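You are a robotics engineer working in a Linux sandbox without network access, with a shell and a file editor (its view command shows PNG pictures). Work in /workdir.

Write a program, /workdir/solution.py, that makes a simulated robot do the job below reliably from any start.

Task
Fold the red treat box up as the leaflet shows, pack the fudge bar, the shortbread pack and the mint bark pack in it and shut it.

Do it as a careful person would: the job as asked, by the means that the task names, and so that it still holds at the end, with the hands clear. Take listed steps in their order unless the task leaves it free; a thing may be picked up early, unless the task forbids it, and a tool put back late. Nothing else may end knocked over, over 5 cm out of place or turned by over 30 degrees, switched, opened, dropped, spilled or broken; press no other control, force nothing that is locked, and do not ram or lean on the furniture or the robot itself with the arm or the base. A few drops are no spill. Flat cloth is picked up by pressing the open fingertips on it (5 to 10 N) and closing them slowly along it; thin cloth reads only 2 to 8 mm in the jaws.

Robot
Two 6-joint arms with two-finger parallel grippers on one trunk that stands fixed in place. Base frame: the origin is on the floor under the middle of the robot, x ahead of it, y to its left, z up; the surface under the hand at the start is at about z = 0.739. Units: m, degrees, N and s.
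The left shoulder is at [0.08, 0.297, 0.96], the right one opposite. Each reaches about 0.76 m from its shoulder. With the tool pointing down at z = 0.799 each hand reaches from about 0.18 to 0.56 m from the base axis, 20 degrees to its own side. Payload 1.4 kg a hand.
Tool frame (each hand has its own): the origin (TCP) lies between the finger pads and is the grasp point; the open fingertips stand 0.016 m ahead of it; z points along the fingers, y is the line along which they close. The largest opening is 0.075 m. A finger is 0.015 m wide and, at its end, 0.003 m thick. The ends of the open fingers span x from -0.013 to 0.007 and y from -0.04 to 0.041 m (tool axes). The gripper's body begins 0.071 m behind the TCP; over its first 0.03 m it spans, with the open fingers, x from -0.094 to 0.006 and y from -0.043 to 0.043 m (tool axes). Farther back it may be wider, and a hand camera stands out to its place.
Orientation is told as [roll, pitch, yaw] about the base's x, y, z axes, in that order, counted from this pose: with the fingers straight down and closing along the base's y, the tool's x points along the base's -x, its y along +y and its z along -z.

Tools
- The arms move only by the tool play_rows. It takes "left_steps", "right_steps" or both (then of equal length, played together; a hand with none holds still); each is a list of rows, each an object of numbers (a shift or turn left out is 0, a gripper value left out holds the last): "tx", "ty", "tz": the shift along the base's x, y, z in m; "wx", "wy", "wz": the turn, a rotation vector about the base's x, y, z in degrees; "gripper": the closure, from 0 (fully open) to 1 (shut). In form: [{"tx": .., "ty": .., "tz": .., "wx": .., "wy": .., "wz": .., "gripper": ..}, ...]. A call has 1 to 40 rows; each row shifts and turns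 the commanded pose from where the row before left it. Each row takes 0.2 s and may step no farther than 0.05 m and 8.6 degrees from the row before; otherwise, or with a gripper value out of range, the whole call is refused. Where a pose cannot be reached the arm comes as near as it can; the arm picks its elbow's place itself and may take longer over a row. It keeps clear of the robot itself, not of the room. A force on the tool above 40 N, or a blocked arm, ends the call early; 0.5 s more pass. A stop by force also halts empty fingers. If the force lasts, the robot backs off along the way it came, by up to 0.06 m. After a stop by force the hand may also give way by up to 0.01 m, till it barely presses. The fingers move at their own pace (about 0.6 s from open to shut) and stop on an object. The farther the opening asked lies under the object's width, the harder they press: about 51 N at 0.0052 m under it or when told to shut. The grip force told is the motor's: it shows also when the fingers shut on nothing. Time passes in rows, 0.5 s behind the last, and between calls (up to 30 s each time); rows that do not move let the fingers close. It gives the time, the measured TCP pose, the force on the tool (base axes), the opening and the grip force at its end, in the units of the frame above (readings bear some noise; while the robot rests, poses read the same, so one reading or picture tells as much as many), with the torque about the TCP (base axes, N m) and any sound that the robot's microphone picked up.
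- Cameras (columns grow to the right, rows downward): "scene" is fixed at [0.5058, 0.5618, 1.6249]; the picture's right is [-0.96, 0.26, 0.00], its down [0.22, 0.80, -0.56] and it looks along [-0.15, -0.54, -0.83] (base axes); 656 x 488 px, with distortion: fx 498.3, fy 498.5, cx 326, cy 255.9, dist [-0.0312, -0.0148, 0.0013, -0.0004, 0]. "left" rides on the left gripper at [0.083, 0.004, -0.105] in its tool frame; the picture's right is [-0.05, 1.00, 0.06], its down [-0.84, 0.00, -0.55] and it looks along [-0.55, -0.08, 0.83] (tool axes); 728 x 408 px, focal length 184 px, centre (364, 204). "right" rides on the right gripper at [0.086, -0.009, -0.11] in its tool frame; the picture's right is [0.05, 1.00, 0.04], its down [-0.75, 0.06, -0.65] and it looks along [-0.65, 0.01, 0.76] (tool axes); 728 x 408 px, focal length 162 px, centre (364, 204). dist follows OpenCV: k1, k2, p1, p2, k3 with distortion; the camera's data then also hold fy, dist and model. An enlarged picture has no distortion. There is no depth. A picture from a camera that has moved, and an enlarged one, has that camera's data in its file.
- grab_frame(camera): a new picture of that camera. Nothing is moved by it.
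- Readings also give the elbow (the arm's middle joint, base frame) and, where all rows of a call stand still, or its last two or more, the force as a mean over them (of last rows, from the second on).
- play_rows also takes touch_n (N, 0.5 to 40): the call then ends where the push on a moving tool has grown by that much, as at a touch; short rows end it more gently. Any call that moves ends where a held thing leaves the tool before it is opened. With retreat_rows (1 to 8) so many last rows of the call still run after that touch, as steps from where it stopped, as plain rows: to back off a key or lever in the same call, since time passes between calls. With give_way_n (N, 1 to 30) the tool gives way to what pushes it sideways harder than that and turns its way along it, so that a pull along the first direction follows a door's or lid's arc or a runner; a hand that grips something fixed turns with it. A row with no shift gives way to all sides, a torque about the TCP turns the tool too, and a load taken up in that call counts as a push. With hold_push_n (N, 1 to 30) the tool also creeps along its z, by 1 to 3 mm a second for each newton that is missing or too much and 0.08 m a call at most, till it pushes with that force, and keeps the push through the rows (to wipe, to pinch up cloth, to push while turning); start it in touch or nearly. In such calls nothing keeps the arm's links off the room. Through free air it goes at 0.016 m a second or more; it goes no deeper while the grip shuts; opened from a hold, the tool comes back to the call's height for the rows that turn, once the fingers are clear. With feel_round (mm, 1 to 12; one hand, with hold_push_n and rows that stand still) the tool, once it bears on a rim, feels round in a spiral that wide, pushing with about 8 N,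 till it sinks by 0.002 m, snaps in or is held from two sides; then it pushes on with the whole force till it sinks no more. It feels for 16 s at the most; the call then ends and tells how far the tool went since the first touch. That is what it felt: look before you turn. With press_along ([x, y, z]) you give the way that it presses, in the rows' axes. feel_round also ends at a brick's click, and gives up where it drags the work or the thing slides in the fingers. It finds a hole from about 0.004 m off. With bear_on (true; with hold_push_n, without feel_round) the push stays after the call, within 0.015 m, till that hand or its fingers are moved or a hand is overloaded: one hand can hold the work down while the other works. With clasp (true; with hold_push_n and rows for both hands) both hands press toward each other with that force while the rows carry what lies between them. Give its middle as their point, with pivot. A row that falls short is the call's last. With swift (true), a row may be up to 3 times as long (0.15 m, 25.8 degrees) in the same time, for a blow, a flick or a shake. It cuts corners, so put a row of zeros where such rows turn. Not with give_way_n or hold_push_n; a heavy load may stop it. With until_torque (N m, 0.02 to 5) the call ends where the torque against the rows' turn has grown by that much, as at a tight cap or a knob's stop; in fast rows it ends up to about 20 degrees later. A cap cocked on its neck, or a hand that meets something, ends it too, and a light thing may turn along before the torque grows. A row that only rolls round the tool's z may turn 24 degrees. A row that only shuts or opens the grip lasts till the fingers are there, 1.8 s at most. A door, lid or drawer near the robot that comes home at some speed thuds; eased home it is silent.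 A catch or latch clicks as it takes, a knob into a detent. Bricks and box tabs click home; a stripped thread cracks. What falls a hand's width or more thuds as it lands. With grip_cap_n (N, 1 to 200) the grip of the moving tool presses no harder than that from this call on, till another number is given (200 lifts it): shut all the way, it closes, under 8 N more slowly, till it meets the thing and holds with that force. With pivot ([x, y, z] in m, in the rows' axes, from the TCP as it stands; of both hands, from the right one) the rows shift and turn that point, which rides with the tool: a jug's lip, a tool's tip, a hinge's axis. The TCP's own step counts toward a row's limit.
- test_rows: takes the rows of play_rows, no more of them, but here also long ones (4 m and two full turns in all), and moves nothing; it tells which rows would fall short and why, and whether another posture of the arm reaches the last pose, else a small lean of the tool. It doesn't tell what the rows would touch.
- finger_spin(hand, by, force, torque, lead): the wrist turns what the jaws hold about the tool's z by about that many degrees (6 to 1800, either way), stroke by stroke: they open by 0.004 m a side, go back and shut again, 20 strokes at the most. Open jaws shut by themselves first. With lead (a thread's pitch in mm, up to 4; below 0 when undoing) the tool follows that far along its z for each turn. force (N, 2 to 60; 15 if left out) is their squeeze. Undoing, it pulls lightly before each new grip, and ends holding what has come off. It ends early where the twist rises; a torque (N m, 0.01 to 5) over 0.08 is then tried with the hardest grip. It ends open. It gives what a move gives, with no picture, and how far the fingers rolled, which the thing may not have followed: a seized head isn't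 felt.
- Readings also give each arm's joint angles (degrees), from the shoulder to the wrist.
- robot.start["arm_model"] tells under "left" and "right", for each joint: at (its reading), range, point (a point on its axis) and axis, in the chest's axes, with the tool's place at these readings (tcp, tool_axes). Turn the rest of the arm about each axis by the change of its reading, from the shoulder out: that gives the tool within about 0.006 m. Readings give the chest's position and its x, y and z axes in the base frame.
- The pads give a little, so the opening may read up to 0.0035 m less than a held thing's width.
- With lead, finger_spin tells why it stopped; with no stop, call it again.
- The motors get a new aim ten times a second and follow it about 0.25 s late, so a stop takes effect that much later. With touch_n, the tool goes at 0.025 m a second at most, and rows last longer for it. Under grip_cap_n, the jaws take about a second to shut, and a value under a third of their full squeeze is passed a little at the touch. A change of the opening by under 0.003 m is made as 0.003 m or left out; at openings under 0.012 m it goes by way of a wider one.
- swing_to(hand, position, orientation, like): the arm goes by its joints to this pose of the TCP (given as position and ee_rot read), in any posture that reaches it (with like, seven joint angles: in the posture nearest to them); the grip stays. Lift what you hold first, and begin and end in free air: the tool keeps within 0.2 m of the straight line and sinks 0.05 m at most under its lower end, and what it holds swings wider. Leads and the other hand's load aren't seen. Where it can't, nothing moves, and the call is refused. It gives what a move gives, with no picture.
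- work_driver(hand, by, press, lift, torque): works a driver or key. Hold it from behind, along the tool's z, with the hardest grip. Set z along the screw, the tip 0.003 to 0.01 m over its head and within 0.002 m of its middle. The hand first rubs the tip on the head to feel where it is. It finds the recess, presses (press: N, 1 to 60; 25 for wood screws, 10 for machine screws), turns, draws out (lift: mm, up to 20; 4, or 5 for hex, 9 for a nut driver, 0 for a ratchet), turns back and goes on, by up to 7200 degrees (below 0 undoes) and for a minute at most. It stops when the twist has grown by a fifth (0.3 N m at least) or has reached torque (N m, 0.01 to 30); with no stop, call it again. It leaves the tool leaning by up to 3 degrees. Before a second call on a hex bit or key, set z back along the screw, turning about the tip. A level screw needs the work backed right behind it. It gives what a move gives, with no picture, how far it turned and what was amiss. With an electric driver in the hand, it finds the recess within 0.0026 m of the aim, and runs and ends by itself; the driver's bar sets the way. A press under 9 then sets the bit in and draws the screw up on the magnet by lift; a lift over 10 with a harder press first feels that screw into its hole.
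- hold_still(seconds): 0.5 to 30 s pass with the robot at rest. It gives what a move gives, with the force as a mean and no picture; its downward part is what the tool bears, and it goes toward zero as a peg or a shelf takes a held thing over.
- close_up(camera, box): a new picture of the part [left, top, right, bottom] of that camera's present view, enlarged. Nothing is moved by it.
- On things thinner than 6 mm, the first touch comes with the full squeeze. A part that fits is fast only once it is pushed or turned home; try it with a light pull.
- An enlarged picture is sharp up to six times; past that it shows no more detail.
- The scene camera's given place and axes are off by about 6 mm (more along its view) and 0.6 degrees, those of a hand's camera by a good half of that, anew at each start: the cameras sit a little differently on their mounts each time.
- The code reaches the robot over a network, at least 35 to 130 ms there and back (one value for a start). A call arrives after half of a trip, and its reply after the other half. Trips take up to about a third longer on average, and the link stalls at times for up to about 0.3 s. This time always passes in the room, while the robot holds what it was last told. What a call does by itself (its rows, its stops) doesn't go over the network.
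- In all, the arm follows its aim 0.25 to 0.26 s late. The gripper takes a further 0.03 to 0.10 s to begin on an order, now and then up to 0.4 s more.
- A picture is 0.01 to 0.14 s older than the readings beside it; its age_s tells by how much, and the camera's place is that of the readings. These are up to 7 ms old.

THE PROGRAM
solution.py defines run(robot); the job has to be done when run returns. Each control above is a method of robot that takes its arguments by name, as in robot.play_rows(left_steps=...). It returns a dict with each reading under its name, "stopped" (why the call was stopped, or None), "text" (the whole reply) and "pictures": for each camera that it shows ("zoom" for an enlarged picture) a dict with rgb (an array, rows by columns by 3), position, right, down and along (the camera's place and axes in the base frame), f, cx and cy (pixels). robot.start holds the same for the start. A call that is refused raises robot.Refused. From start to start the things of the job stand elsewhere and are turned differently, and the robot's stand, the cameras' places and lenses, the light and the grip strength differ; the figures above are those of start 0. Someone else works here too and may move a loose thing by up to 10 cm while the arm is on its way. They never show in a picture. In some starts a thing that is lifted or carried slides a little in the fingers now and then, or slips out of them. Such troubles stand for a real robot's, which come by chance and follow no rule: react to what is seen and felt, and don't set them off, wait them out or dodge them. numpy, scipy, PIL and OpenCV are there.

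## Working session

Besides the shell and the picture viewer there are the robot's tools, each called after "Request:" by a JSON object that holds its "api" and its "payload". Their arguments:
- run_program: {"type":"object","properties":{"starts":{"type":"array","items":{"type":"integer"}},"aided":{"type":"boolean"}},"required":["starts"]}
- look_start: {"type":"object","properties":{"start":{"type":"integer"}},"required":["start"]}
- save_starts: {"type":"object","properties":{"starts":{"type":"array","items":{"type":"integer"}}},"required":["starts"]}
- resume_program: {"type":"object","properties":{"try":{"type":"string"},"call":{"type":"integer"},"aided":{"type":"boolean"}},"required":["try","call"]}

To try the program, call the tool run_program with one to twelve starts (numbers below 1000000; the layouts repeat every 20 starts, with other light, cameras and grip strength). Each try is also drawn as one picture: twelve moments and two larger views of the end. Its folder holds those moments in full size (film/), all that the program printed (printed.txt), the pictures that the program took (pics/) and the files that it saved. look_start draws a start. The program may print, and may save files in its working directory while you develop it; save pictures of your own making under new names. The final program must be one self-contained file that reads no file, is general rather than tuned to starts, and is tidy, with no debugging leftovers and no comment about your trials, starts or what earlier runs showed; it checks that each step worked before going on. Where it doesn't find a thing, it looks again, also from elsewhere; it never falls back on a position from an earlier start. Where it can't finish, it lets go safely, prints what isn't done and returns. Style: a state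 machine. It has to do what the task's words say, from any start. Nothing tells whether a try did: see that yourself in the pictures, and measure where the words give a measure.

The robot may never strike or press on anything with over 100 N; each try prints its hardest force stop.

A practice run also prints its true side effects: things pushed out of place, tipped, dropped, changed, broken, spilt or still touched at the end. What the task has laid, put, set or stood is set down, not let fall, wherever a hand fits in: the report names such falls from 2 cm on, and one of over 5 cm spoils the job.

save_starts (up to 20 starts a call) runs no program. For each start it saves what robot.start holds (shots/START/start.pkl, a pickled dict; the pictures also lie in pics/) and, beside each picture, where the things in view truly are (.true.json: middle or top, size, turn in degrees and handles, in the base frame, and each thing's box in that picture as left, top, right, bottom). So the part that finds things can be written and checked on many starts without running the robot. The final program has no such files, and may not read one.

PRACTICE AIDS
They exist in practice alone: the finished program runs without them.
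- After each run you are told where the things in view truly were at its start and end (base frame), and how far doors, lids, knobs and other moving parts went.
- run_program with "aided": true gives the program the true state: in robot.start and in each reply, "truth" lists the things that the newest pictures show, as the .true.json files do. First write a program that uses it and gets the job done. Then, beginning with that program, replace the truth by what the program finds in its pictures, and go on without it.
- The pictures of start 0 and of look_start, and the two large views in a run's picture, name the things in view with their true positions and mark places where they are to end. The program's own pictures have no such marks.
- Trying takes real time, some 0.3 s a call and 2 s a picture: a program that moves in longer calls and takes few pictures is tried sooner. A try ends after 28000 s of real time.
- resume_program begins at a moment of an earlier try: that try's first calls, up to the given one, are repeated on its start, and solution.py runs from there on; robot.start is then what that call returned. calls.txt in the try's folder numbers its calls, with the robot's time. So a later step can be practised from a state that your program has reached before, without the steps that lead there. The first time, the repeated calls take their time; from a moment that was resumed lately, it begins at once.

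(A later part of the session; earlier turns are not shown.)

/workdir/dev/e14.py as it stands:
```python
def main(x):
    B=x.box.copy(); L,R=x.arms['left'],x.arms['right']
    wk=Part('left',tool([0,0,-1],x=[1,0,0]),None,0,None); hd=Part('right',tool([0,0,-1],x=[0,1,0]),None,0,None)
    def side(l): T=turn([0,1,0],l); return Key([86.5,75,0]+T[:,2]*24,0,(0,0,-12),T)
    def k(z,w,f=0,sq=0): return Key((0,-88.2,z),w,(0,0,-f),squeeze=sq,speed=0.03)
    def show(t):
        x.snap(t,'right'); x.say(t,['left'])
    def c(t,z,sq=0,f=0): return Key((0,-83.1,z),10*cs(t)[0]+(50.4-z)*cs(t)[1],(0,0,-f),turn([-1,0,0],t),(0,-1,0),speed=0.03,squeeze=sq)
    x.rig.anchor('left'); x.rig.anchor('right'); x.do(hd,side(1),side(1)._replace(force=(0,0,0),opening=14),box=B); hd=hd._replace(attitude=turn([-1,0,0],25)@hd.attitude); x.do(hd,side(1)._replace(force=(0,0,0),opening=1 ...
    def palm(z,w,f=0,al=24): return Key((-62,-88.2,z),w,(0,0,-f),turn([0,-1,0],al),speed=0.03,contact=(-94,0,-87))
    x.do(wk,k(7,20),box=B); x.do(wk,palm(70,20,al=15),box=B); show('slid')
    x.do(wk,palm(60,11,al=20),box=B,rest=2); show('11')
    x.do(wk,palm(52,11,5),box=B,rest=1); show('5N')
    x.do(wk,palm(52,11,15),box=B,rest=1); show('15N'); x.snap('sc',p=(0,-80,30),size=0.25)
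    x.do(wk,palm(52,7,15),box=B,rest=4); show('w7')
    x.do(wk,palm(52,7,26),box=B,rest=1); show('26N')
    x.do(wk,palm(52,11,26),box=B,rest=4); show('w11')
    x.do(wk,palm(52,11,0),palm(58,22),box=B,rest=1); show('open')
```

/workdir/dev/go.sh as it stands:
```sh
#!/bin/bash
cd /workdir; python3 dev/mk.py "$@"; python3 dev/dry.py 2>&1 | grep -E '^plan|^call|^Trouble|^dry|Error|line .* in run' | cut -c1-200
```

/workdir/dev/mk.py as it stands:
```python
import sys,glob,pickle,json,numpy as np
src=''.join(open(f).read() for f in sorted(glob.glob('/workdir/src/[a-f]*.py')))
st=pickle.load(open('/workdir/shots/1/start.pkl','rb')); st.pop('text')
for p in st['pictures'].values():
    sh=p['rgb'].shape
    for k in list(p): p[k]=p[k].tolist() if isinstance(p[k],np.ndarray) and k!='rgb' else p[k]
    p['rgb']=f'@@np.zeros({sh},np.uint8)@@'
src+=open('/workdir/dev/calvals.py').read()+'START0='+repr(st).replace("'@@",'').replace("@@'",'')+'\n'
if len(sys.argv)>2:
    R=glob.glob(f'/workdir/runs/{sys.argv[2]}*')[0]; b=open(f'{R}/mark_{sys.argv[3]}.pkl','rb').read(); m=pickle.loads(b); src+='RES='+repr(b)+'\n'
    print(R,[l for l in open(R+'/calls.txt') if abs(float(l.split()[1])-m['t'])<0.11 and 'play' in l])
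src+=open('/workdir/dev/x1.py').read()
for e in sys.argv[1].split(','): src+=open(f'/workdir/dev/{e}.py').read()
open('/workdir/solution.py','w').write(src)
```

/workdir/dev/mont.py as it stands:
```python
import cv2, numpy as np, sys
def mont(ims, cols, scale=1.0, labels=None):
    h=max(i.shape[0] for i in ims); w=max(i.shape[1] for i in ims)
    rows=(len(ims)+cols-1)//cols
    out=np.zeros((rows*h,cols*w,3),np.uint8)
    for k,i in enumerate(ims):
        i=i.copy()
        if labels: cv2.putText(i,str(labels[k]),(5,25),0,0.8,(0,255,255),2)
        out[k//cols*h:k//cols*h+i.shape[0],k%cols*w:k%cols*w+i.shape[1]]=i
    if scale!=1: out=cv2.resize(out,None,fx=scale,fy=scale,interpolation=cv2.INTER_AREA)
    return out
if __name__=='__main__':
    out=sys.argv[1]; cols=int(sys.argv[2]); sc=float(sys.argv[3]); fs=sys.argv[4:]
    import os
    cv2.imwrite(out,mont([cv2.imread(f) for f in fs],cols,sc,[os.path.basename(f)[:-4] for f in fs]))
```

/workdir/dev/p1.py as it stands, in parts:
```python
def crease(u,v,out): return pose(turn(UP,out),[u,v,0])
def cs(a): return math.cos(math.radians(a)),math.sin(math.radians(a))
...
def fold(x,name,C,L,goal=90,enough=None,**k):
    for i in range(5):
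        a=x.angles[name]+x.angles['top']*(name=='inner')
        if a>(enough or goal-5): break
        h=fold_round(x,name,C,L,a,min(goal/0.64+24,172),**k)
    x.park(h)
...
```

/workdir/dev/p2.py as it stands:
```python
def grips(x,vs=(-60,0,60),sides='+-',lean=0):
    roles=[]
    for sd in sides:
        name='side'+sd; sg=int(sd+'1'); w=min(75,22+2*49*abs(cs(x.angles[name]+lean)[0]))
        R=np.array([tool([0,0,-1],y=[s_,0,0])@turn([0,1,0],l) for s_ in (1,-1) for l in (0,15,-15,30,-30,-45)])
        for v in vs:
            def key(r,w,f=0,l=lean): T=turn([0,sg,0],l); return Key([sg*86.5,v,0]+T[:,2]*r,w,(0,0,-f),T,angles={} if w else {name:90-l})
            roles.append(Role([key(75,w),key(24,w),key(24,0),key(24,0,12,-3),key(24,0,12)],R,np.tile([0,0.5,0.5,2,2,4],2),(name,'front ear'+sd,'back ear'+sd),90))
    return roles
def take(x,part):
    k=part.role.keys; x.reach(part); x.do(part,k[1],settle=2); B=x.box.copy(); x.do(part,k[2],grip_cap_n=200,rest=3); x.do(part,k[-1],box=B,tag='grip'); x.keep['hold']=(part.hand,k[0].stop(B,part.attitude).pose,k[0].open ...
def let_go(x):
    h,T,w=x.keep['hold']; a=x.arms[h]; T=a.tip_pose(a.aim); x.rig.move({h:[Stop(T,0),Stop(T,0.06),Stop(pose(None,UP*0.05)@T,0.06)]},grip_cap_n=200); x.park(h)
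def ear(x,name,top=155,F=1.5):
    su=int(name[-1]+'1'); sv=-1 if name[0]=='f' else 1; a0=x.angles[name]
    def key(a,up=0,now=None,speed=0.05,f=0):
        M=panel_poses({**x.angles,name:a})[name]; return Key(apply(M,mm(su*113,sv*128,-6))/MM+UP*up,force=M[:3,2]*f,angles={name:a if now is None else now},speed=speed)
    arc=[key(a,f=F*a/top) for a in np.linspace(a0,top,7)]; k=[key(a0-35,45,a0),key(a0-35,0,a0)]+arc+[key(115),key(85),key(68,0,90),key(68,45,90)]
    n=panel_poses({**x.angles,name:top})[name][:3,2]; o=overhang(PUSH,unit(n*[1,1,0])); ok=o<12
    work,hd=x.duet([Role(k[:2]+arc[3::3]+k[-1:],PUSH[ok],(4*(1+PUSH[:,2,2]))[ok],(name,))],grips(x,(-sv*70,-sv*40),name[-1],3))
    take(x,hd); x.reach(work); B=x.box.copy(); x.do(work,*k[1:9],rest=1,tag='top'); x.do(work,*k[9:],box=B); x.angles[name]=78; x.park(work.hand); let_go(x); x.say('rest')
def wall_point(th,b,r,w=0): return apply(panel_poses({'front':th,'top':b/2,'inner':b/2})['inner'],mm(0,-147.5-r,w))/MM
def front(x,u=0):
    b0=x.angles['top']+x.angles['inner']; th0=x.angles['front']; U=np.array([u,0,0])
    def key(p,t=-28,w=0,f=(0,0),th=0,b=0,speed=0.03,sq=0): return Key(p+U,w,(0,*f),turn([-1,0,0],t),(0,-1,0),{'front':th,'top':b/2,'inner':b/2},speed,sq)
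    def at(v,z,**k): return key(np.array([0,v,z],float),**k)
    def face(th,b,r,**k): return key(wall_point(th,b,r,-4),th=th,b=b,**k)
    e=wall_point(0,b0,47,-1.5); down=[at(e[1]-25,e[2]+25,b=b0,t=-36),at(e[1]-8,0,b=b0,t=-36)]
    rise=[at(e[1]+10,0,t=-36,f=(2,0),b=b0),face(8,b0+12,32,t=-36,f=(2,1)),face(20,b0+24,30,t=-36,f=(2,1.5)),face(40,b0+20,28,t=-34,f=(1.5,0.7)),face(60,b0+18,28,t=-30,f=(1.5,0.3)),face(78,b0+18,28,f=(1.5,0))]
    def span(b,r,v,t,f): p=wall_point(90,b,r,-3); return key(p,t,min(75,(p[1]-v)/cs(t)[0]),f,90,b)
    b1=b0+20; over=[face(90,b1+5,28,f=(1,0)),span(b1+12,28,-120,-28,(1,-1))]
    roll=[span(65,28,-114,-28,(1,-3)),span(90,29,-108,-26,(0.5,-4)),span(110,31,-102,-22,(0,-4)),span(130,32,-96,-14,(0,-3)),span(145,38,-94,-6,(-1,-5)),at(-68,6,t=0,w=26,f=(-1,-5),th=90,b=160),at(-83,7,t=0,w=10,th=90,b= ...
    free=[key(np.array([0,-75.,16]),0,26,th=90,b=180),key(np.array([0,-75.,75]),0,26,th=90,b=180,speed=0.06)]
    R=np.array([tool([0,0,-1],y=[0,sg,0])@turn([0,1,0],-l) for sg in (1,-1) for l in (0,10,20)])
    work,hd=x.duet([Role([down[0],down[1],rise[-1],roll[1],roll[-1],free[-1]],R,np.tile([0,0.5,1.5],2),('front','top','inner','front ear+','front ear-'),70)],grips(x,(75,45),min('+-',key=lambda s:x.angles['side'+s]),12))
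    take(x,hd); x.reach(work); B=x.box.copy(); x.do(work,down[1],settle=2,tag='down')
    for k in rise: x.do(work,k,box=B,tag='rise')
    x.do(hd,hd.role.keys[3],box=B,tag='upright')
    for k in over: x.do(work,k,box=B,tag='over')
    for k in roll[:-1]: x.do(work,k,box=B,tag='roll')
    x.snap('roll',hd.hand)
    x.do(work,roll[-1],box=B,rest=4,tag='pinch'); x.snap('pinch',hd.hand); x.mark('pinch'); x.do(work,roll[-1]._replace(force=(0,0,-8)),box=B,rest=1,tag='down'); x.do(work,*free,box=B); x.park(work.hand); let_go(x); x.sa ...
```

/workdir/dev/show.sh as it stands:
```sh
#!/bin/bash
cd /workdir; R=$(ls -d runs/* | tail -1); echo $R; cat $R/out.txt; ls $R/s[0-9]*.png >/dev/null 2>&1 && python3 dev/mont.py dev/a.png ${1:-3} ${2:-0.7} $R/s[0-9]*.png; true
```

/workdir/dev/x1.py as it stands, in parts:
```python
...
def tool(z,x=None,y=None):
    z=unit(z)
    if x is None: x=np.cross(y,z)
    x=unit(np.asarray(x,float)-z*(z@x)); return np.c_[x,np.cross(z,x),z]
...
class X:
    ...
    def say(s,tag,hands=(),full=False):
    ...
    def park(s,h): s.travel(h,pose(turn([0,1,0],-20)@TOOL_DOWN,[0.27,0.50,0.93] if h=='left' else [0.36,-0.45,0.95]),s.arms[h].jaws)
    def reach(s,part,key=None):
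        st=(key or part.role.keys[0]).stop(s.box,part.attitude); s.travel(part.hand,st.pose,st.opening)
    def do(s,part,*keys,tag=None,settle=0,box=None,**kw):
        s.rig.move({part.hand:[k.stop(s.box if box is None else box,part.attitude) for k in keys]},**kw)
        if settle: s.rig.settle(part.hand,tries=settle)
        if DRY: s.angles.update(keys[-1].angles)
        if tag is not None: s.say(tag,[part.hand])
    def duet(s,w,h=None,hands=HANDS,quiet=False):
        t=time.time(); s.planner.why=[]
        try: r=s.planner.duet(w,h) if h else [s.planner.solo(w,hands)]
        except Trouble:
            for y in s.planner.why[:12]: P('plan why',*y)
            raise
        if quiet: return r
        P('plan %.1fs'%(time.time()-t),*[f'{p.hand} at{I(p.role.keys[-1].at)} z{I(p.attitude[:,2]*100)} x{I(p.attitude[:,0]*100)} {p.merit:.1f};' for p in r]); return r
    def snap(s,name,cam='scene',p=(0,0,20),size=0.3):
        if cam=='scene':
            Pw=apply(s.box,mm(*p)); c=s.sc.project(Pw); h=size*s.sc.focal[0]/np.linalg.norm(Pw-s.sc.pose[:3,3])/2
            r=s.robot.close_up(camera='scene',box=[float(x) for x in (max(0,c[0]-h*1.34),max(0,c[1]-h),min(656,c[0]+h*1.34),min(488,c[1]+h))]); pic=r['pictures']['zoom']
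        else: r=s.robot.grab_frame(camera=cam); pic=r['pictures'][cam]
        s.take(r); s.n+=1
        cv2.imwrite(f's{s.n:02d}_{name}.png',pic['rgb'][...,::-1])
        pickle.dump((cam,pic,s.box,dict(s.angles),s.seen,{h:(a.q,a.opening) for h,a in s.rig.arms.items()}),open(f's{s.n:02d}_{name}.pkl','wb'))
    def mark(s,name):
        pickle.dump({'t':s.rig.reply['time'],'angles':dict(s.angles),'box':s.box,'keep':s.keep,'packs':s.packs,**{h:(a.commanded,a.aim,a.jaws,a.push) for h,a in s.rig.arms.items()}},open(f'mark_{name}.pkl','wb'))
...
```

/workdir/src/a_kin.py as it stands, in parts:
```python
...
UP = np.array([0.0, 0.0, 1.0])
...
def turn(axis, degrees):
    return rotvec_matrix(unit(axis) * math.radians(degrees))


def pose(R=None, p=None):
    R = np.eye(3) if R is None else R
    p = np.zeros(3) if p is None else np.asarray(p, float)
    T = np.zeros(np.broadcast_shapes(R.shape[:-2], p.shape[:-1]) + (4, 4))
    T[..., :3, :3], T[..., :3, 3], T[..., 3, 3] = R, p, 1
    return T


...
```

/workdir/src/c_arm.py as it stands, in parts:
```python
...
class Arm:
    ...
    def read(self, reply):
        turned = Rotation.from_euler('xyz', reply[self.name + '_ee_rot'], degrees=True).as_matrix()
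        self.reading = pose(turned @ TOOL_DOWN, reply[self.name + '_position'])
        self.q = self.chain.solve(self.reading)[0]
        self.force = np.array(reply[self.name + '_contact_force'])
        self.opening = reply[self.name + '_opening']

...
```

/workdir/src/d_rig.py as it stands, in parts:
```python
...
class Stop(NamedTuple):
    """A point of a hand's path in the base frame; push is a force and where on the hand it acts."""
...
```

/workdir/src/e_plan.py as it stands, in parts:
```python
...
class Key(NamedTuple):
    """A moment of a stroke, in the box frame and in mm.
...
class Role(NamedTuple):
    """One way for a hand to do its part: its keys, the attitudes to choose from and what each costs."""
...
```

Request:
{"api": "resume_program", "payload": {"try": "057_start1", "call": 210, "aided": true}}

```text
start 1: the program ran to its end; ended at 469 s after 23 calls; force stops 0; side effects: treat box front is still touched; treat box inner is still touched; treat box right side is still touched; treat box right back ear is still touched; picture: runs/062_start1/film.png
truly, at the start (base frame, m): red treat box middle [0.365, 0.037, 0.74], turned -179.0 degrees; fudge bar middle [0.206, 0.441, 0.749], turned -117.0 degrees; red treat box inside top [0.365, 0.035, 0.742], turned -179.0 degrees; shortbread pack middle [0.525, 0.138, 0.748], turned -92.0 degrees; mint bark pack middle [0.586, -0.322, 0.748], turned 9.0 degrees; red treat box wall top middle [0.363, 0.181, 0.74], turned to -0.0 degrees (shut 90.0, open 0.0); red treat box front wall middle [0.363, 0.153, 0.74], turned to -0.0 degrees (shut 90.0, open 0.0); red treat box inner wall middle [0.362, 0.208, 0.74], turned to 0.0 degrees (shut 90.0, open 0.0); red treat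 box right front ear middle [0.252, 0.153, 0.74], turned to -0.0 degrees (shut 90.0, open 0.0); red treat box left front ear middle [0.474, 0.156, 0.74], turned to -0.0 degrees (shut 90.0, open 0.0); red treat box right back ear middle [0.255, -0.081, 0.74], turned to 0.0 degrees (shut 90.0, open 0.0); red treat box right side middle [0.253, 0.035, 0.74], turned to 0.0 degrees (shut 90.0, open 0.0); red treat box back wall middle [0.366, -0.08, 0.74], turned to -0.0 degrees (shut 90.0, open 0.0); red treat box left side middle [0.476, 0.038, 0.74], turned to 0.0 degrees (shut 90.0, open 0.0); red treat box right lid wing middle [0.267, -0.195, 0.74], turned to 0.0 degrees (shut 90.0, open 0.0); red treat box lid middle [0.368, -0.191, 0.74], turned to 0.0 degrees (shut 90.0, open 0.0)
truly, at the end (base frame, m): red treat box middle [0.369, -0.02, 0.74], turned -176.0 degrees; fudge bar middle [0.206, 0.441, 0.749], turned -117.0 degrees; red treat box inside top [0.369, -0.022, 0.742], turned -176.0 degrees; shortbread pack middle [0.538, 0.138, 0.748], turned -100.0 degrees; mint bark pack middle [0.586, -0.322, 0.748], turned 9.0 degrees; red treat box inner wall middle [0.364, 0.058, 0.77], turned to 100.7 degrees (shut 90.0, open 0.0); red treat box front wall middle [0.363, 0.071, 0.765], turned to 88.8 degrees (shut 90.0, open 0.0); red treat box right back ear middle [0.289, -0.142, 0.765], turned to -3.0 degrees (shut 90.0, open 0.0); red treat box wall top middle [0.363, 0.069, 0.791], turned to 60.7 degrees (shut 90.0, open 0.0); red treat box right front ear middle [0.306, 0.064, 0.765], turned to 89.5 degrees (shut 90.0, open 0.0); red treat box left front ear middle [0.421, 0.072, 0.765], turned to 89.5 degrees (shut 90.0, open 0.0); red treat box right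 side middle [0.283, -0.026, 0.765], turned to 89.5 degrees (shut 90.0, open 0.0); red treat box back wall middle [0.377, -0.136, 0.74], turned to 0.0 degrees (shut 90.0, open 0.0); red treat box left side middle [0.456, -0.015, 0.765], turned to 89.3 degrees (shut 90.0, open 0.0); red treat box right lid wing middle [0.283, -0.257, 0.74], turned to 0.1 degrees (shut 90.0, open 0.0); red treat box lid middle [0.384, -0.247, 0.74], turned to -0.0 degrees (shut 90.0, open 0.0)
truly, parts that move: red treat box wall top turns from 90 (shut) to 0 (open) degrees: -0 at the start, -0 to 69.2 on the way, 60.7 at the end; red treat box front wall turns from 90 (shut) to 0 (open) degrees: -0 at the start, -0 to 90.5 on the way, 88.8 at the end; red treat box inner wall turns from 90 (shut) to 0 (open) degrees: 0 at the start, 0 to 115.1 on the way, 100.7 at the end; red treat box right front ear turns from 90 (shut) to 0 (open) degrees: -0 at the start, -0 to 90 on the way, 89.5 at the end; red treat box left front ear turns from 90 (shut) to 0 (open) degrees: -0 at the start, -0 to 90 on the way, 89.5 at the end; red treat box right back ear turns from 90 (shut) to 0 (open) degrees: 0 at the start, -7.2 to 0 on the way, -3 at the end; red treat box right side turns from 90 (shut) to 0 (open) degrees: 0 at the start, 0 to 91.8 on the way, 89.5 at the end; red treat box back wall turns from 90 (shut) to 0 (open) degrees: -0 at the start, -0 to 1.2 on the way, 0 at the end
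```

```bash
cd /workdir && dev/show.sh 3 0.5 | tail -19
```

```text
runs/062_start1
slid L(13 -82 8) e(-24 1 -3) F(3 -5 3) o20.0/3N box(370 -20 -176) tilt1 top=63 front=89 inner=105 front ear+=90 front ear-=90? back ear+=-3 side+=90 side-=89 back ear-=-14
11 L(18 -86 9) e(-23 -3 -2) F(5 -6 3) o10.8/2N box(369 -20 -176) tilt1 top=66 inner=113
5N L(20 -86 13) e(-24 -3 3) F(5 -6 10) o11.0/2N box(369 -21 -176) top=65
15N L(22 -86 13) e(-22 -3 2) F(-3 -2 20) o11.0/2N box(369 -21 -176)
w7 L(22 -86 13) e(-22 -3 2) F(-1 -3 21) o9.7/21N box(369 -21 -176) inner=115
26N L(24 -88 9) e(-20 -4 -1) F(-1 -3 31) o9.7/21N box(369 -21 -176)
w11 L(26 -87 12) e(-18 -4 2) F(-4 -2 32) o14.3/0N box(369 -21 -176) inner=112
open L(26 -82 19) e(-17 2 2) F(-4 0 -1) o22.0/2N box(369 -20 -176) top=61 inner=101
```

```bash
cd /workdir && sed -i "s/Key((-62,-88.2,z)/Key((-62+(70 if z==70 else 25),-88.2,z)/; s/x.do(wk,k(7,20),box=B); x.do(wk,palm(70,20,al=15),box=B)/x.do(wk,k(7,22),box=B); x.do(wk,palm(70,22,al=15),box=B)/" dev/e14.py && dev/go.sh p1,p2,e14 057 pinch
```

```text
/workdir/runs/057_start1 ['210 446.4 s play_rows\n']
dry ok
```

View /workdir/runs/062_start1/s05_sc.png

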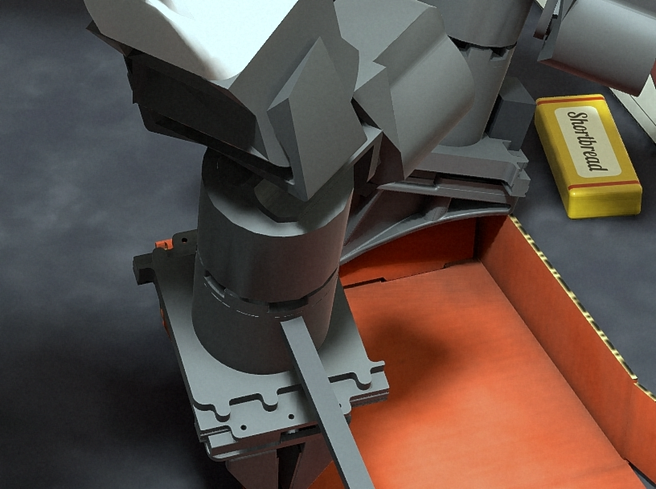

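Request:
{"api": "resume_program", "payload": {"try": "057_start1", "call": 210, "aided": true}}

```text
start 1: the program ran to its end; ended at 474 s after 25 calls; force stops 0; side effects: treat box right side is still touched; treat box right back ear is still touched; treat box roll is still touched; picture: runs/063_start1/film.png
truly, at the start (base frame, m): red treat box middle [0.365, 0.037, 0.74], turned -179.0 degrees; fudge bar middle [0.206, 0.441, 0.749], turned -117.0 degrees; red treat box inside top [0.365, 0.035, 0.742], turned -179.0 degrees; shortbread pack middle [0.525, 0.138, 0.748], turned -92.0 degrees; mint bark pack middle [0.586, -0.322, 0.748], turned 9.0 degrees; red treat box wall top middle [0.363, 0.181, 0.74], turned to -0.0 degrees (shut 90.0, open 0.0); red treat box front wall middle [0.363, 0.153, 0.74], turned to -0.0 degrees (shut 90.0, open 0.0); red treat box inner wall middle [0.362, 0.208, 0.74], turned to 0.0 degrees (shut 90.0, open 0.0); red treat box right front ear middle [0.252, 0.153, 0.74], turned to -0.0 degrees (shut 90.0, open 0.0); red treat box left front ear middle [0.474, 0.156, 0.74], turned to -0.0 degrees (shut 90.0, open 0.0); red treat box right back ear middle [0.255, -0.081, 0.74], turned to 0.0 degrees (shut 90.0, open 0.0); red treat box right side middle [0.253, 0.035, 0.74], turned to 0.0 degrees (shut 90.0, open 0.0); red treat box back wall middle [0.366, -0.08, 0.74], turned to -0.0 degrees (shut 90.0, open 0.0); red treat box left side middle [0.476, 0.038, 0.74], turned to 0.0 degrees (shut 90.0, open 0.0); red treat box right lid wing middle [0.267, -0.195, 0.74], turned to 0.0 degrees (shut 90.0, open 0.0); red treat box lid middle [0.368, -0.191, 0.74], turned to 0.0 degrees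 (shut 90.0, open 0.0)
truly, at the end (base frame, m): red treat box middle [0.377, -0.026, 0.74], turned -180.0 degrees; fudge bar middle [0.206, 0.441, 0.749], turned -117.0 degrees; red treat box inside top [0.377, -0.027, 0.742], turned -180.0 degrees; shortbread pack middle [0.538, 0.138, 0.748], turned -100.0 degrees; mint bark pack middle [0.586, -0.322, 0.748], turned 9.0 degrees; red treat box right front ear middle [0.319, 0.063, 0.765], turned to 89.6 degrees (shut 90.0, open 0.0); red treat box right back ear middle [0.29, -0.142, 0.765], turned to 0.5 degrees (shut 90.0, open 0.0); red treat box inner wall middle [0.377, 0.059, 0.765], turned to 89.9 degrees (shut 90.0, open 0.0); red treat box front wall middle [0.377, 0.066, 0.765], turned to 89.4 degrees (shut 90.0, open 0.0); red treat box wall top middle [0.377, 0.063, 0.789], turned to 89.3 degrees (shut 90.0, open 0.0); red treat box right side middle [0.29, -0.026, 0.765], turned to 89.2 degrees (shut 90.0, open 0.0); red treat box back wall middle [0.377, -0.142, 0.74], turned to 0.0 degrees (shut 90.0, open 0.0); red treat box left front ear middle [0.434, 0.063, 0.765], turned to 89.6 degrees (shut 90.0, open 0.0); red treat box right lid wing middle [0.276, -0.256, 0.74], turned to 0.1 degrees (shut 90.0, open 0.0); red treat box lid middle [0.377, -0.253, 0.74], turned to -0.0 degrees (shut 90.0, open 0.0); red treat box left back ear middle [0.47, -0.14, 0.765], turned to -13.8 degrees (shut 90.0, open 0.0)
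truly, parts that move: red treat box wall top turns from 90 (shut) to 0 (open) degrees: -0 at the start, -0 to 89.3 on the way, 89.3 at the end; red treat box front wall turns from 90 (shut) to 0 (open) degrees: -0 at the start, -0 to 90.1 on the way, 89.4 at the end; red treat box inner wall turns from 90 (shut) to 0 (open) degrees: 0 at the start, 0 to 111.9 on the way, 89.9 at the end; red treat box right front ear turns from 90 (shut) to 0 (open) degrees: -0 at the start, -0 to 89.6 on the way, 89.6 at the end; red treat box left front ear turns from 90 (shut) to 0 (open) degrees: -0 at the start, -0 to 89.6 on the way, 89.6 at the end; red treat box right back ear turns from 90 (shut) to 0 (open) degrees: 0 at the start, -7.2 to 0.7 on the way, 0.5 at the end; red treat box right side turns from 90 (shut) to 0 (open) degrees: 0 at the start, 0 to 91.8 on the way, 89.2 at the end; red treat box back wall turns from 90 (shut) to 0 (open) degrees: -0 at the start, -0.1 to 1.4 on the way, 0 at the end
```

```bash
cd /workdir && dev/show.sh 3 0.5 | tail -19
```

```text
runs/063_start1
slid L(78 -83 7) e(-20 6 -3) F(-8 3 -3) o22.0/2N box(365 -17 -174) tilt1 top=62 front=89 inner=105 front ear+=90 front ear-=90? back ear+=-5 side+=90 side-=89 back ear-=-14
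11 L(78 -87 12) e(-1 -2 2) F(7 -3 2) o11.2/2N box(377 -26 -180) tilt1 top=68 inner=110 back ear+=0
NOTE ['stopped in row 3 (left hand): the held thing left the tool; the commanded pose is now the measured one']
5N L(79 -87 16) e(-3 -2 5) F(4 -2 8) o11.0/1N box(377 -26 -180) top=70 inner=108
15N L(80 -88 15) e(-1 -2 4) F(0 2 20) o11.0/1N box(377 -26 -180)
w7 L(81 -88 15) e(-1 -3 4) F(-1 2 22) o9.9/23N box(377 -26 -180)
26N L(83 -89 12) e(1 -4 2) F(-4 2 29) o9.2/21N box(377 -26 -180) top=73
NOTE ['heard: click, click']
w11 L(82 -88 11) e(1 -3 0) F(-2 1 28) o11.4/1N box(377 -26 -180) top=89 inner=90
open L(78 -86 16) e(-4 -1 -1) F(-1 -1 -3) o22.4/0N box(377 -26 -180)
```

```bash
cd /workdir; python3 - <<'EOF'
p='/workdir/dev/p2.py'; s=open(p).read()
a=s.index("def front(x")
s=s[:a]+'''def front(x):
    b0=x.angles['top']+x.angles['inner']; plans={}
    for sg in (1,-1):
        U=np.array([sg*50,0,0]); LEAN=22
        def key(p,t=-28,w=0,f=(0,0),th=0,b=0,speed=0.03,sq=0,l=0): return Key(p+U,w,(0,*f),turn([-1,0,0],t)@turn([0,-sg,0],l),(0,-1,0),{'front':th,'top':b/2,'inner':b/2},speed,sq)
        def at(v,z,**k): return key(np.array([0,v,z],float),**k)
        def face(th,b,r,**k): return key(wall_point(th,b,r,-4),th=th,b=b,**k)
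        def span(b,r,v,t,f,l): p=wall_point(90,b,r,-3); return key(p,t,min(75,(p[1]-v)/cs(t)[0]),f,90,b,l=l)
        def palm(f,w=10,sq=0,z=52): return Key((sg*-69,-88.2,z),w,(0,0,-f),turn([0,-sg,0],LEAN),angles={'front':90,'top':90,'inner':90},speed=0.03,squeeze=sq,contact=(-94,0,-83))
        e=wall_point(0,b0,47,-1.5); down=[at(e[1]-25,e[2]+25,b=b0,t=-36),at(e[1]-10,0,b=b0,t=-36)]
        rise=[at(e[1]+8,0,t=-36,f=(2,0),b=b0),face(8,b0+12,32,t=-36,f=(2,1)),face(20,b0+24,30,t=-36,f=(2,1.5)),face(40,b0+20,28,t=-34,f=(1.5,0.7)),face(60,b0+18,28,t=-30,f=(1.5,0.3)),face(78,b0+18,28,f=(1.5,0))]
        b1=b0+20; over=[face(90,b1+5,28,f=(1,0),l=6),span(b1+12,28,-120,-28,(1,-1),12)]
        roll=[span(65,28,-114,-28,(1,-3),18),span(90,29,-108,-26,(0.5,-4),LEAN),span(110,31,-102,-22,(0,-4),LEAN),span(130,32,-96,-14,(0,-3),LEAN),span(145,38,-94,-6,(-1,-4),LEAN),at(-69,10,t=0,w=25,f=(-1,-4),th=90,b=160,l=LEAN)]
        pinch=[palm(2,sq=10)]; press=[palm(25,sq=10),palm(25,12)]; free=[palm(0,12),palm(0,24),palm(0,24,z=115)._replace(speed=0.06)]
        role=Role([down[0],down[1],rise[-1],roll[1],roll[-1],press[0],free[-1]],np.array([tool([0,0,-1],x=[sg,0,0])]),0,('front','top','inner','front ear+','front ear-','side+','side-'),110)
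        plans[id(role)]=role,down,rise,over,roll,pinch,press,free
    work,hd=x.duet([p[0] for p in plans.values()],grips(x,(75,45),min('+-',key=lambda s:x.angles['side'+s]),4))
    _,down,rise,over,roll,pinch,press,free=plans[id(work.role)]
    take(x,hd); x.reach(work); B=x.box.copy(); x.do(work,down[1],settle=2,tag='down')
    x.do(work,*rise[:3],box=B,tag='rise'); x.do(work,*rise[3:],box=B,tag='rise')
    x.do(hd,hd.role.keys[3],box=B,tag='upright')
    x.do(work,*over,box=B,tag='over')
    for k in roll: x.do(work,k,box=B,tag='roll')
    for i in range(3):
        x.do(work,*pinch,box=B,rest=3); x.snap('pinch',hd.hand); x.say('pinch',[work.hand])
        x.do(work,*press,box=B,rest=3,tag='press')
        if 'click' in x.rig.reply['text']: break
    x.do(work,*free,box=B); x.angles.update(front=90,top=90,inner=90); x.park(work.hand); let_go(x); x.say('rest',full=True)
'''
s=s.replace("key(24,0,12,-3)","key(24,0,12,0)").replace("Stop(T,0.06),Stop(pose(None,UP*0.05)@T,0.06)","Stop(T,0.03),Stop(pose(None,UP*0.05)@T,0.03)")
open(p,'w').write(s)
EOF
cat > dev/e13.py <<'EOF'

def main(x):
    front(x); x.snap('front',p=(0,-80,30),size=0.25); x.mark('front')
    ear(x,'back ear-'); ear(x,'back ear+'); x.mark('back')
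    fold(x,'wing+',crease(82.2,240,0),40.6,goal=100,enough=88)
    fold(x,'wing-',crease(-82.2,240,180),40.6,goal=100,enough=88)
    fold(x,'flap',crease(0,313.8,90),40.2,goal=104,enough=94)
    x.snap('lid',p=(0,120,30),size=0.45); x.mark('lid'); x.say('end',full=True)
EOF
dev/go.sh p1,p2,e13 055 ears
```

```text
/workdir/runs/055_start1 ['181 402.2 s play_rows\n']
call 63 room 26.2 deg arms 475 trunk -5
call 64 room 27.7 deg arms 478 trunk 1
dry ok
plan 0.1s left at(-69 -88 115) z(0 0 -100) x(100 0 0) -0.0; right at(88 75 24) z(0 -26 -97) x(0 97 -26) -0.6;
plan 0.2s right at(-53 109 73) z(0 -59 -81) x(0 -81 59) -1.1; left at(-88 -40 24) z(0 26 -97) x(0 -97 -26) -0.5;
plan 0.2s right at(52 109 72) z(20 -35 -91) x(83 -44 35) -0.6; left at(88 -40 24) z(0 50 -87) x(0 -87 -50) -2.9;
plan 0.0s right at(54 240 2) z(0 0 -100) x(0 100 0) -0.0;
plan 0.0s right at(-54 240 2) z(0 0 -100) x(0 100 0) -0.0;
plan 0.0s right at(0 285 2) z(-17 0 -98) x(98 0 -17) -0.6;
```

Request:
{"api": "resume_program", "payload": {"try": "055_start1", "call": 181, "aided": true}}

```text
start 1: the program ran to its end; ended at 848 s after 207 calls; force stops 0; side effects: none; picture: runs/064_start1/film.png
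truly, at the start (base frame, m): red treat box middle [0.365, 0.037, 0.74], turned -179.0 degrees; fudge bar middle [0.206, 0.441, 0.749], turned -117.0 degrees; red treat box inside top [0.365, 0.035, 0.742], turned -179.0 degrees; shortbread pack middle [0.525, 0.138, 0.748], turned -92.0 degrees; mint bark pack middle [0.586, -0.322, 0.748], turned 9.0 degrees; red treat box wall top middle [0.363, 0.181, 0.74], turned to -0.0 degrees (shut 90.0, open 0.0); red treat box front wall middle [0.363, 0.153, 0.74], turned to -0.0 degrees (shut 90.0, open 0.0); red treat box inner wall middle [0.362, 0.208, 0.74], turned to 0.0 degrees (shut 90.0, open 0.0); red treat box right front ear middle [0.252, 0.153, 0.74], turned to -0.0 degrees (shut 90.0, open 0.0); red treat box left front ear middle [0.474, 0.156, 0.74], turned to -0.0 degrees (shut 90.0, open 0.0); red treat box right back ear middle [0.255, -0.081, 0.74], turned to 0.0 degrees (shut 90.0, open 0.0); red treat box right side middle [0.253, 0.035, 0.74], turned to 0.0 degrees (shut 90.0, open 0.0); red treat box back wall middle [0.366, -0.08, 0.74], turned to -0.0 degrees (shut 90.0, open 0.0); red treat box left side middle [0.476, 0.038, 0.74], turned to 0.0 degrees (shut 90.0, open 0.0); red treat box right lid wing middle [0.267, -0.195, 0.74], turned to 0.0 degrees (shut 90.0, open 0.0); red treat box lid middle [0.368, -0.191, 0.74], turned to 0.0 degrees (shut 90.0, open 0.0)
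truly, at the end (base frame, m): red treat box middle [0.377, -0.017, 0.74], turned 180.0 degrees; fudge bar middle [0.206, 0.441, 0.749], turned -117.0 degrees; red treat box inside top [0.377, -0.019, 0.742], turned 180.0 degrees; shortbread pack middle [0.538, 0.138, 0.748], turned -100.0 degrees; mint bark pack middle [0.586, -0.322, 0.748], turned 9.0 degrees; red treat box lid flap middle [0.376, -0.329, 0.76], turned to 96.9 degrees (shut 90.0, open 0.0); red treat box right lid wing middle [0.295, -0.248, 0.759], turned to 91.2 degrees (shut 90.0, open 0.0); red treat box lid middle [0.376, -0.245, 0.74], turned to 0.0 degrees (shut 90.0, open 0.0); red treat box left lid wing middle [0.457, -0.248, 0.759], turned to 94.1 degrees (shut 90.0, open 0.0); spray bottle middle [0.709, -0.453, 0.874], turned -158.0 degrees; red treat box back wall middle [0.376, -0.134, 0.74], turned to -0.0 degrees (shut 90.0, open 0.0); red treat box right back ear middle [0.317, -0.107, 0.765], turned to 87.0 degrees (shut 90.0, open 0.0); red treat box left back ear middle [0.436, -0.11, 0.765], turned to 80.5 degrees (shut 90.0, open 0.0)
truly, parts that move: red treat box wall top turns from 90 (shut) to 0 (open) degrees: -0 at the start, -0 to 89.4 on the way, 87.9 at the end; red treat box front wall turns from 90 (shut) to 0 (open) degrees: -0 at the start, -0 to 90.6 on the way, 89.4 at the end; red treat box inner wall turns from 90 (shut) to 0 (open) degrees: 0 at the start, 0 to 130.3 on the way, 91.3 at the end; red treat box right front ear turns from 90 (shut) to 0 (open) degrees: -0 at the start, -0 to 90.1 on the way, 89.6 at the end; red treat box left front ear turns from 90 (shut) to 0 (open) degrees: -0 at the start, -0 to 90.1 on the way, 89.6 at the end; red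 treat box right back ear turns from 90 (shut) to 0 (open) degrees: 0 at the start, -7.2 to 168.7 on the way, 87 at the end; red treat box right side turns from 90 (shut) to 0 (open) degrees: 0 at the start, 0 to 90.2 on the way, 89.1 at the end; red treat box back wall turns from 90 (shut) to 0 (open) degrees: -0 at the start, -0.1 to 0.6 on the way, -0 at the end
```

```bash
cd /workdir && dev/show.sh 3 0.7
```

```text
runs/064_start1
plan 0.1s left at(-69 -88 115) z(0 0 -100) x(100 0 0) -0.0; right at(88 75 24) z(0 -26 -97) x(0 97 -26) -0.6;
grip R(87 74 23) e(-3 -2 -1) F(1 -1 16) o2.2/55N box(381 -25 -179) inner=10? front ear+=89 front ear-=84 back ear+=-7 side+=85 side-=87 back ear-=-14
down L(50 -204 0) e(-1 0 0) F(3 -1 1) box(381 -25 -179)
rise L(52 -174 40) e(1 -10 -3) F(1 -7 -2) box(381 -26 -179) top=14 front=6 inner=34
rise L(52 -98 83) e(2 0 1) F(6 -6 1) box(381 -26 -179) top=8 front=72 inner=30 front ear-=87
upright R(85 74 23) e(-2 -1 -1) F(5 1 14) o2.2/55N box(381 -26 -179) side+=90
over L(48 -88 72) e(-2 9 6) F(6 -1 4) o53.9/1N box(381 -26 -179) top=10 front=90 inner=35 front ear-=90
roll L(50 -81 61) e(0 8 6) F(6 -4 6) o57.2/1N box(381 -26 -179) top=14 inner=47
roll L(51 -78 44) e(0 5 0) F(6 -3 5) o57.2/1N box(381 -26 -179) inner=78
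roll L(50 -78 33) e(0 1 -2) F(7 -4 6) o50.4/0N box(381 -26 -179) inner=102
roll L(50 -75 29) e(-1 2 0) F(7 -4 4) o38.9/1N box(381 -26 -179) top=12 inner=116
roll L(49 -76 19) e(-1 2 -1) F(6 -4 6) o33.2/0N box(381 -26 -179) inner=130
NOTE ['stopped in row 3 (left hand): the held thing left the tool; the commanded pose is now the measured one']
roll L(50 -80 17) e(-1 2 7) F(5 -2 7) o23.1/2N box(381 -26 -179) top=30 inner=127
pinch L(47 -88 15) e(-1 0 5) F(-8 6 3) o8.1/48N box(381 -25 -179) top=57 inner=123
NOTE ['heard: click, click']
press L(51 -89 8) e(2 -1 -2) F(0 1 28) o12.3/0N box(381 -25 -179) top=89 inner=91 side-=89
rest box(390 -22 -180) top=90? front=90? inner=90? front ear+=90? front ear-=90? back ear+=-7 side+=90? side-=89? back ear-=-14
plan 0.2s right at(-52 109 72) z(-51 -29 -81) x(30 -94 15) -1.0; left at(-88 -40 24) z(0 50 -87) x(0 -87 -50) -2.0;
grip L(-87 -39 23) e(1 1 -1) F(-2 1 14) o2.2/55N box(389 -22 -180) tilt2 top=88
top R(-70 53 32) e(-5 -2 5) F(6 4 3) box(389 -22 -179) tilt2 back ear-=157
rest box(389 -22 -180) back ear-=81
plan 0.2s right at(52 109 71) z(0 -59 -81) x(26 -78 57) -0.8; left at(88 -40 24) z(0 50 -87) x(0 -87 -50) -2.0;
grip L(86 -38 24) e(-1 3 0) F(1 2 16) o2.2/55N box(388 -23 -180) tilt2
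top R(74 55 24) e(10 0 -3) F(-5 2 -4) box(388 -22 -180) tilt2 back ear+=169
rest box(388 -22 -180) back ear+=88
plan 0.0s right at(54 240 2) z(0 0 -100) x(0 100 0) -0.0;
d28>28 w27 30,22 | 64/14:1 t-2 d24 b1 | 51/8:58 t39 d14 b1 box(388 -21 -179) wing+=28
d32>24 w23 32,26 | 58/12:30 t1 d22 b0 | 39/0:93 t40 d17 b0 | 24/0:115 t40 d16 b0 box(387 -21 -179) wing+=60
d42>37 w14 42,37 | 50/1:70 t-1 d38 b1 | 41/0:110 t37 d34 b1 | 29/0:127 t38 d33 b1 | 15/0:157 t38 d33 b1 box(387 -21 -179) wing+=82
d42>37 w14 42,37 | 38/5:90 t-1 d38 b1 | 32/0:124 t38 d34 b1 | 18/0:151 t39 d33 b1 | 13/0:161 t38 d33 b1 box(385 -20 -179) wing+=91
plan 0.0s right at(-54 240 2) z(0 0 -100) x(0 100 0) -0.0;
d28>28 w27 29,29 | 64/8:1 t-2 d25 b0 | 48/0:17 t35 d18 b-6 box(380 -20 -179) wing-=17
d30>28 w27 28,33 | 65/18:20 t-0 d27 b-0 | 49/6:67 t36 d18 b-4 box(375 -19 -180) wing-=33
d34>37 w14 36,38 | 70/6:35 t-1 d37 b0 | 41/0:106 t35 d35 b-0 | 29/0:123 t35 d34 b-0 | 15/0:154 t36 d33 b-0 box(375 -18 -180) wing-=82
d42>43 w13 41,45 | 44/18:92 t-1 d43 b0 | 38/0:121 t35 d43 b0 | 27/0:142 t36 d42 b0 | 15/0:162 t35 d42 b0 | 11/0:167 t35 d42 b0 box(376 -19 -180) wing-=94
plan 0.0s right at(0 285 2) z(-17 0 -98) x(98 0 -17) -0.6;
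d29>29 w28 30,28 | 69/11:0 t-2 d30 b2 | 56/8:65 t37 d28 b2 box(376 -14 -180) flap=30
d33>34 w15 33,33 | 68/6:30 t-1 d35 b0 | 41/0:103 t36 d32 b0 | 29/0:121 t36 d32 b0 | 17/0:146 t37 d32 b0 | 13/0:156 t37 d32 b0 box(376 -14 180) flap=84
d41>42 w13 42,41 | 42/9:91 t-1 d43 b1 | 35/0:124 t36 d42 b1 | 22/0:148 t36 d42 b1 | 10/0:168 t36 d42 b1 box(376 -15 180) flap=92
d41>41 w13 41,41 | 42/5:92 t-1 d42 b1 | 30/0:133 t36 d42 b1 | 18/0:157 t36 d42 b1 | 13/0:164 t36 d42 b1 box(376 -16 180) flap=94
d41>42 w13 42,42 | 43/5:94 t-1 d43 b1 | 32/0:130 t36 d43 b1 | 20/0:154 t36 d43 b1 | 10/0:168 t36 d42 b1 box(377 -17 180) flap=97
end box(377 -17 180) top=88? front=89? inner=91? front ear+=90? front ear-=90? back ear+=87 side+=89? side-=89? wing+=91 back ear-=80 wing-=94 flap=97
```

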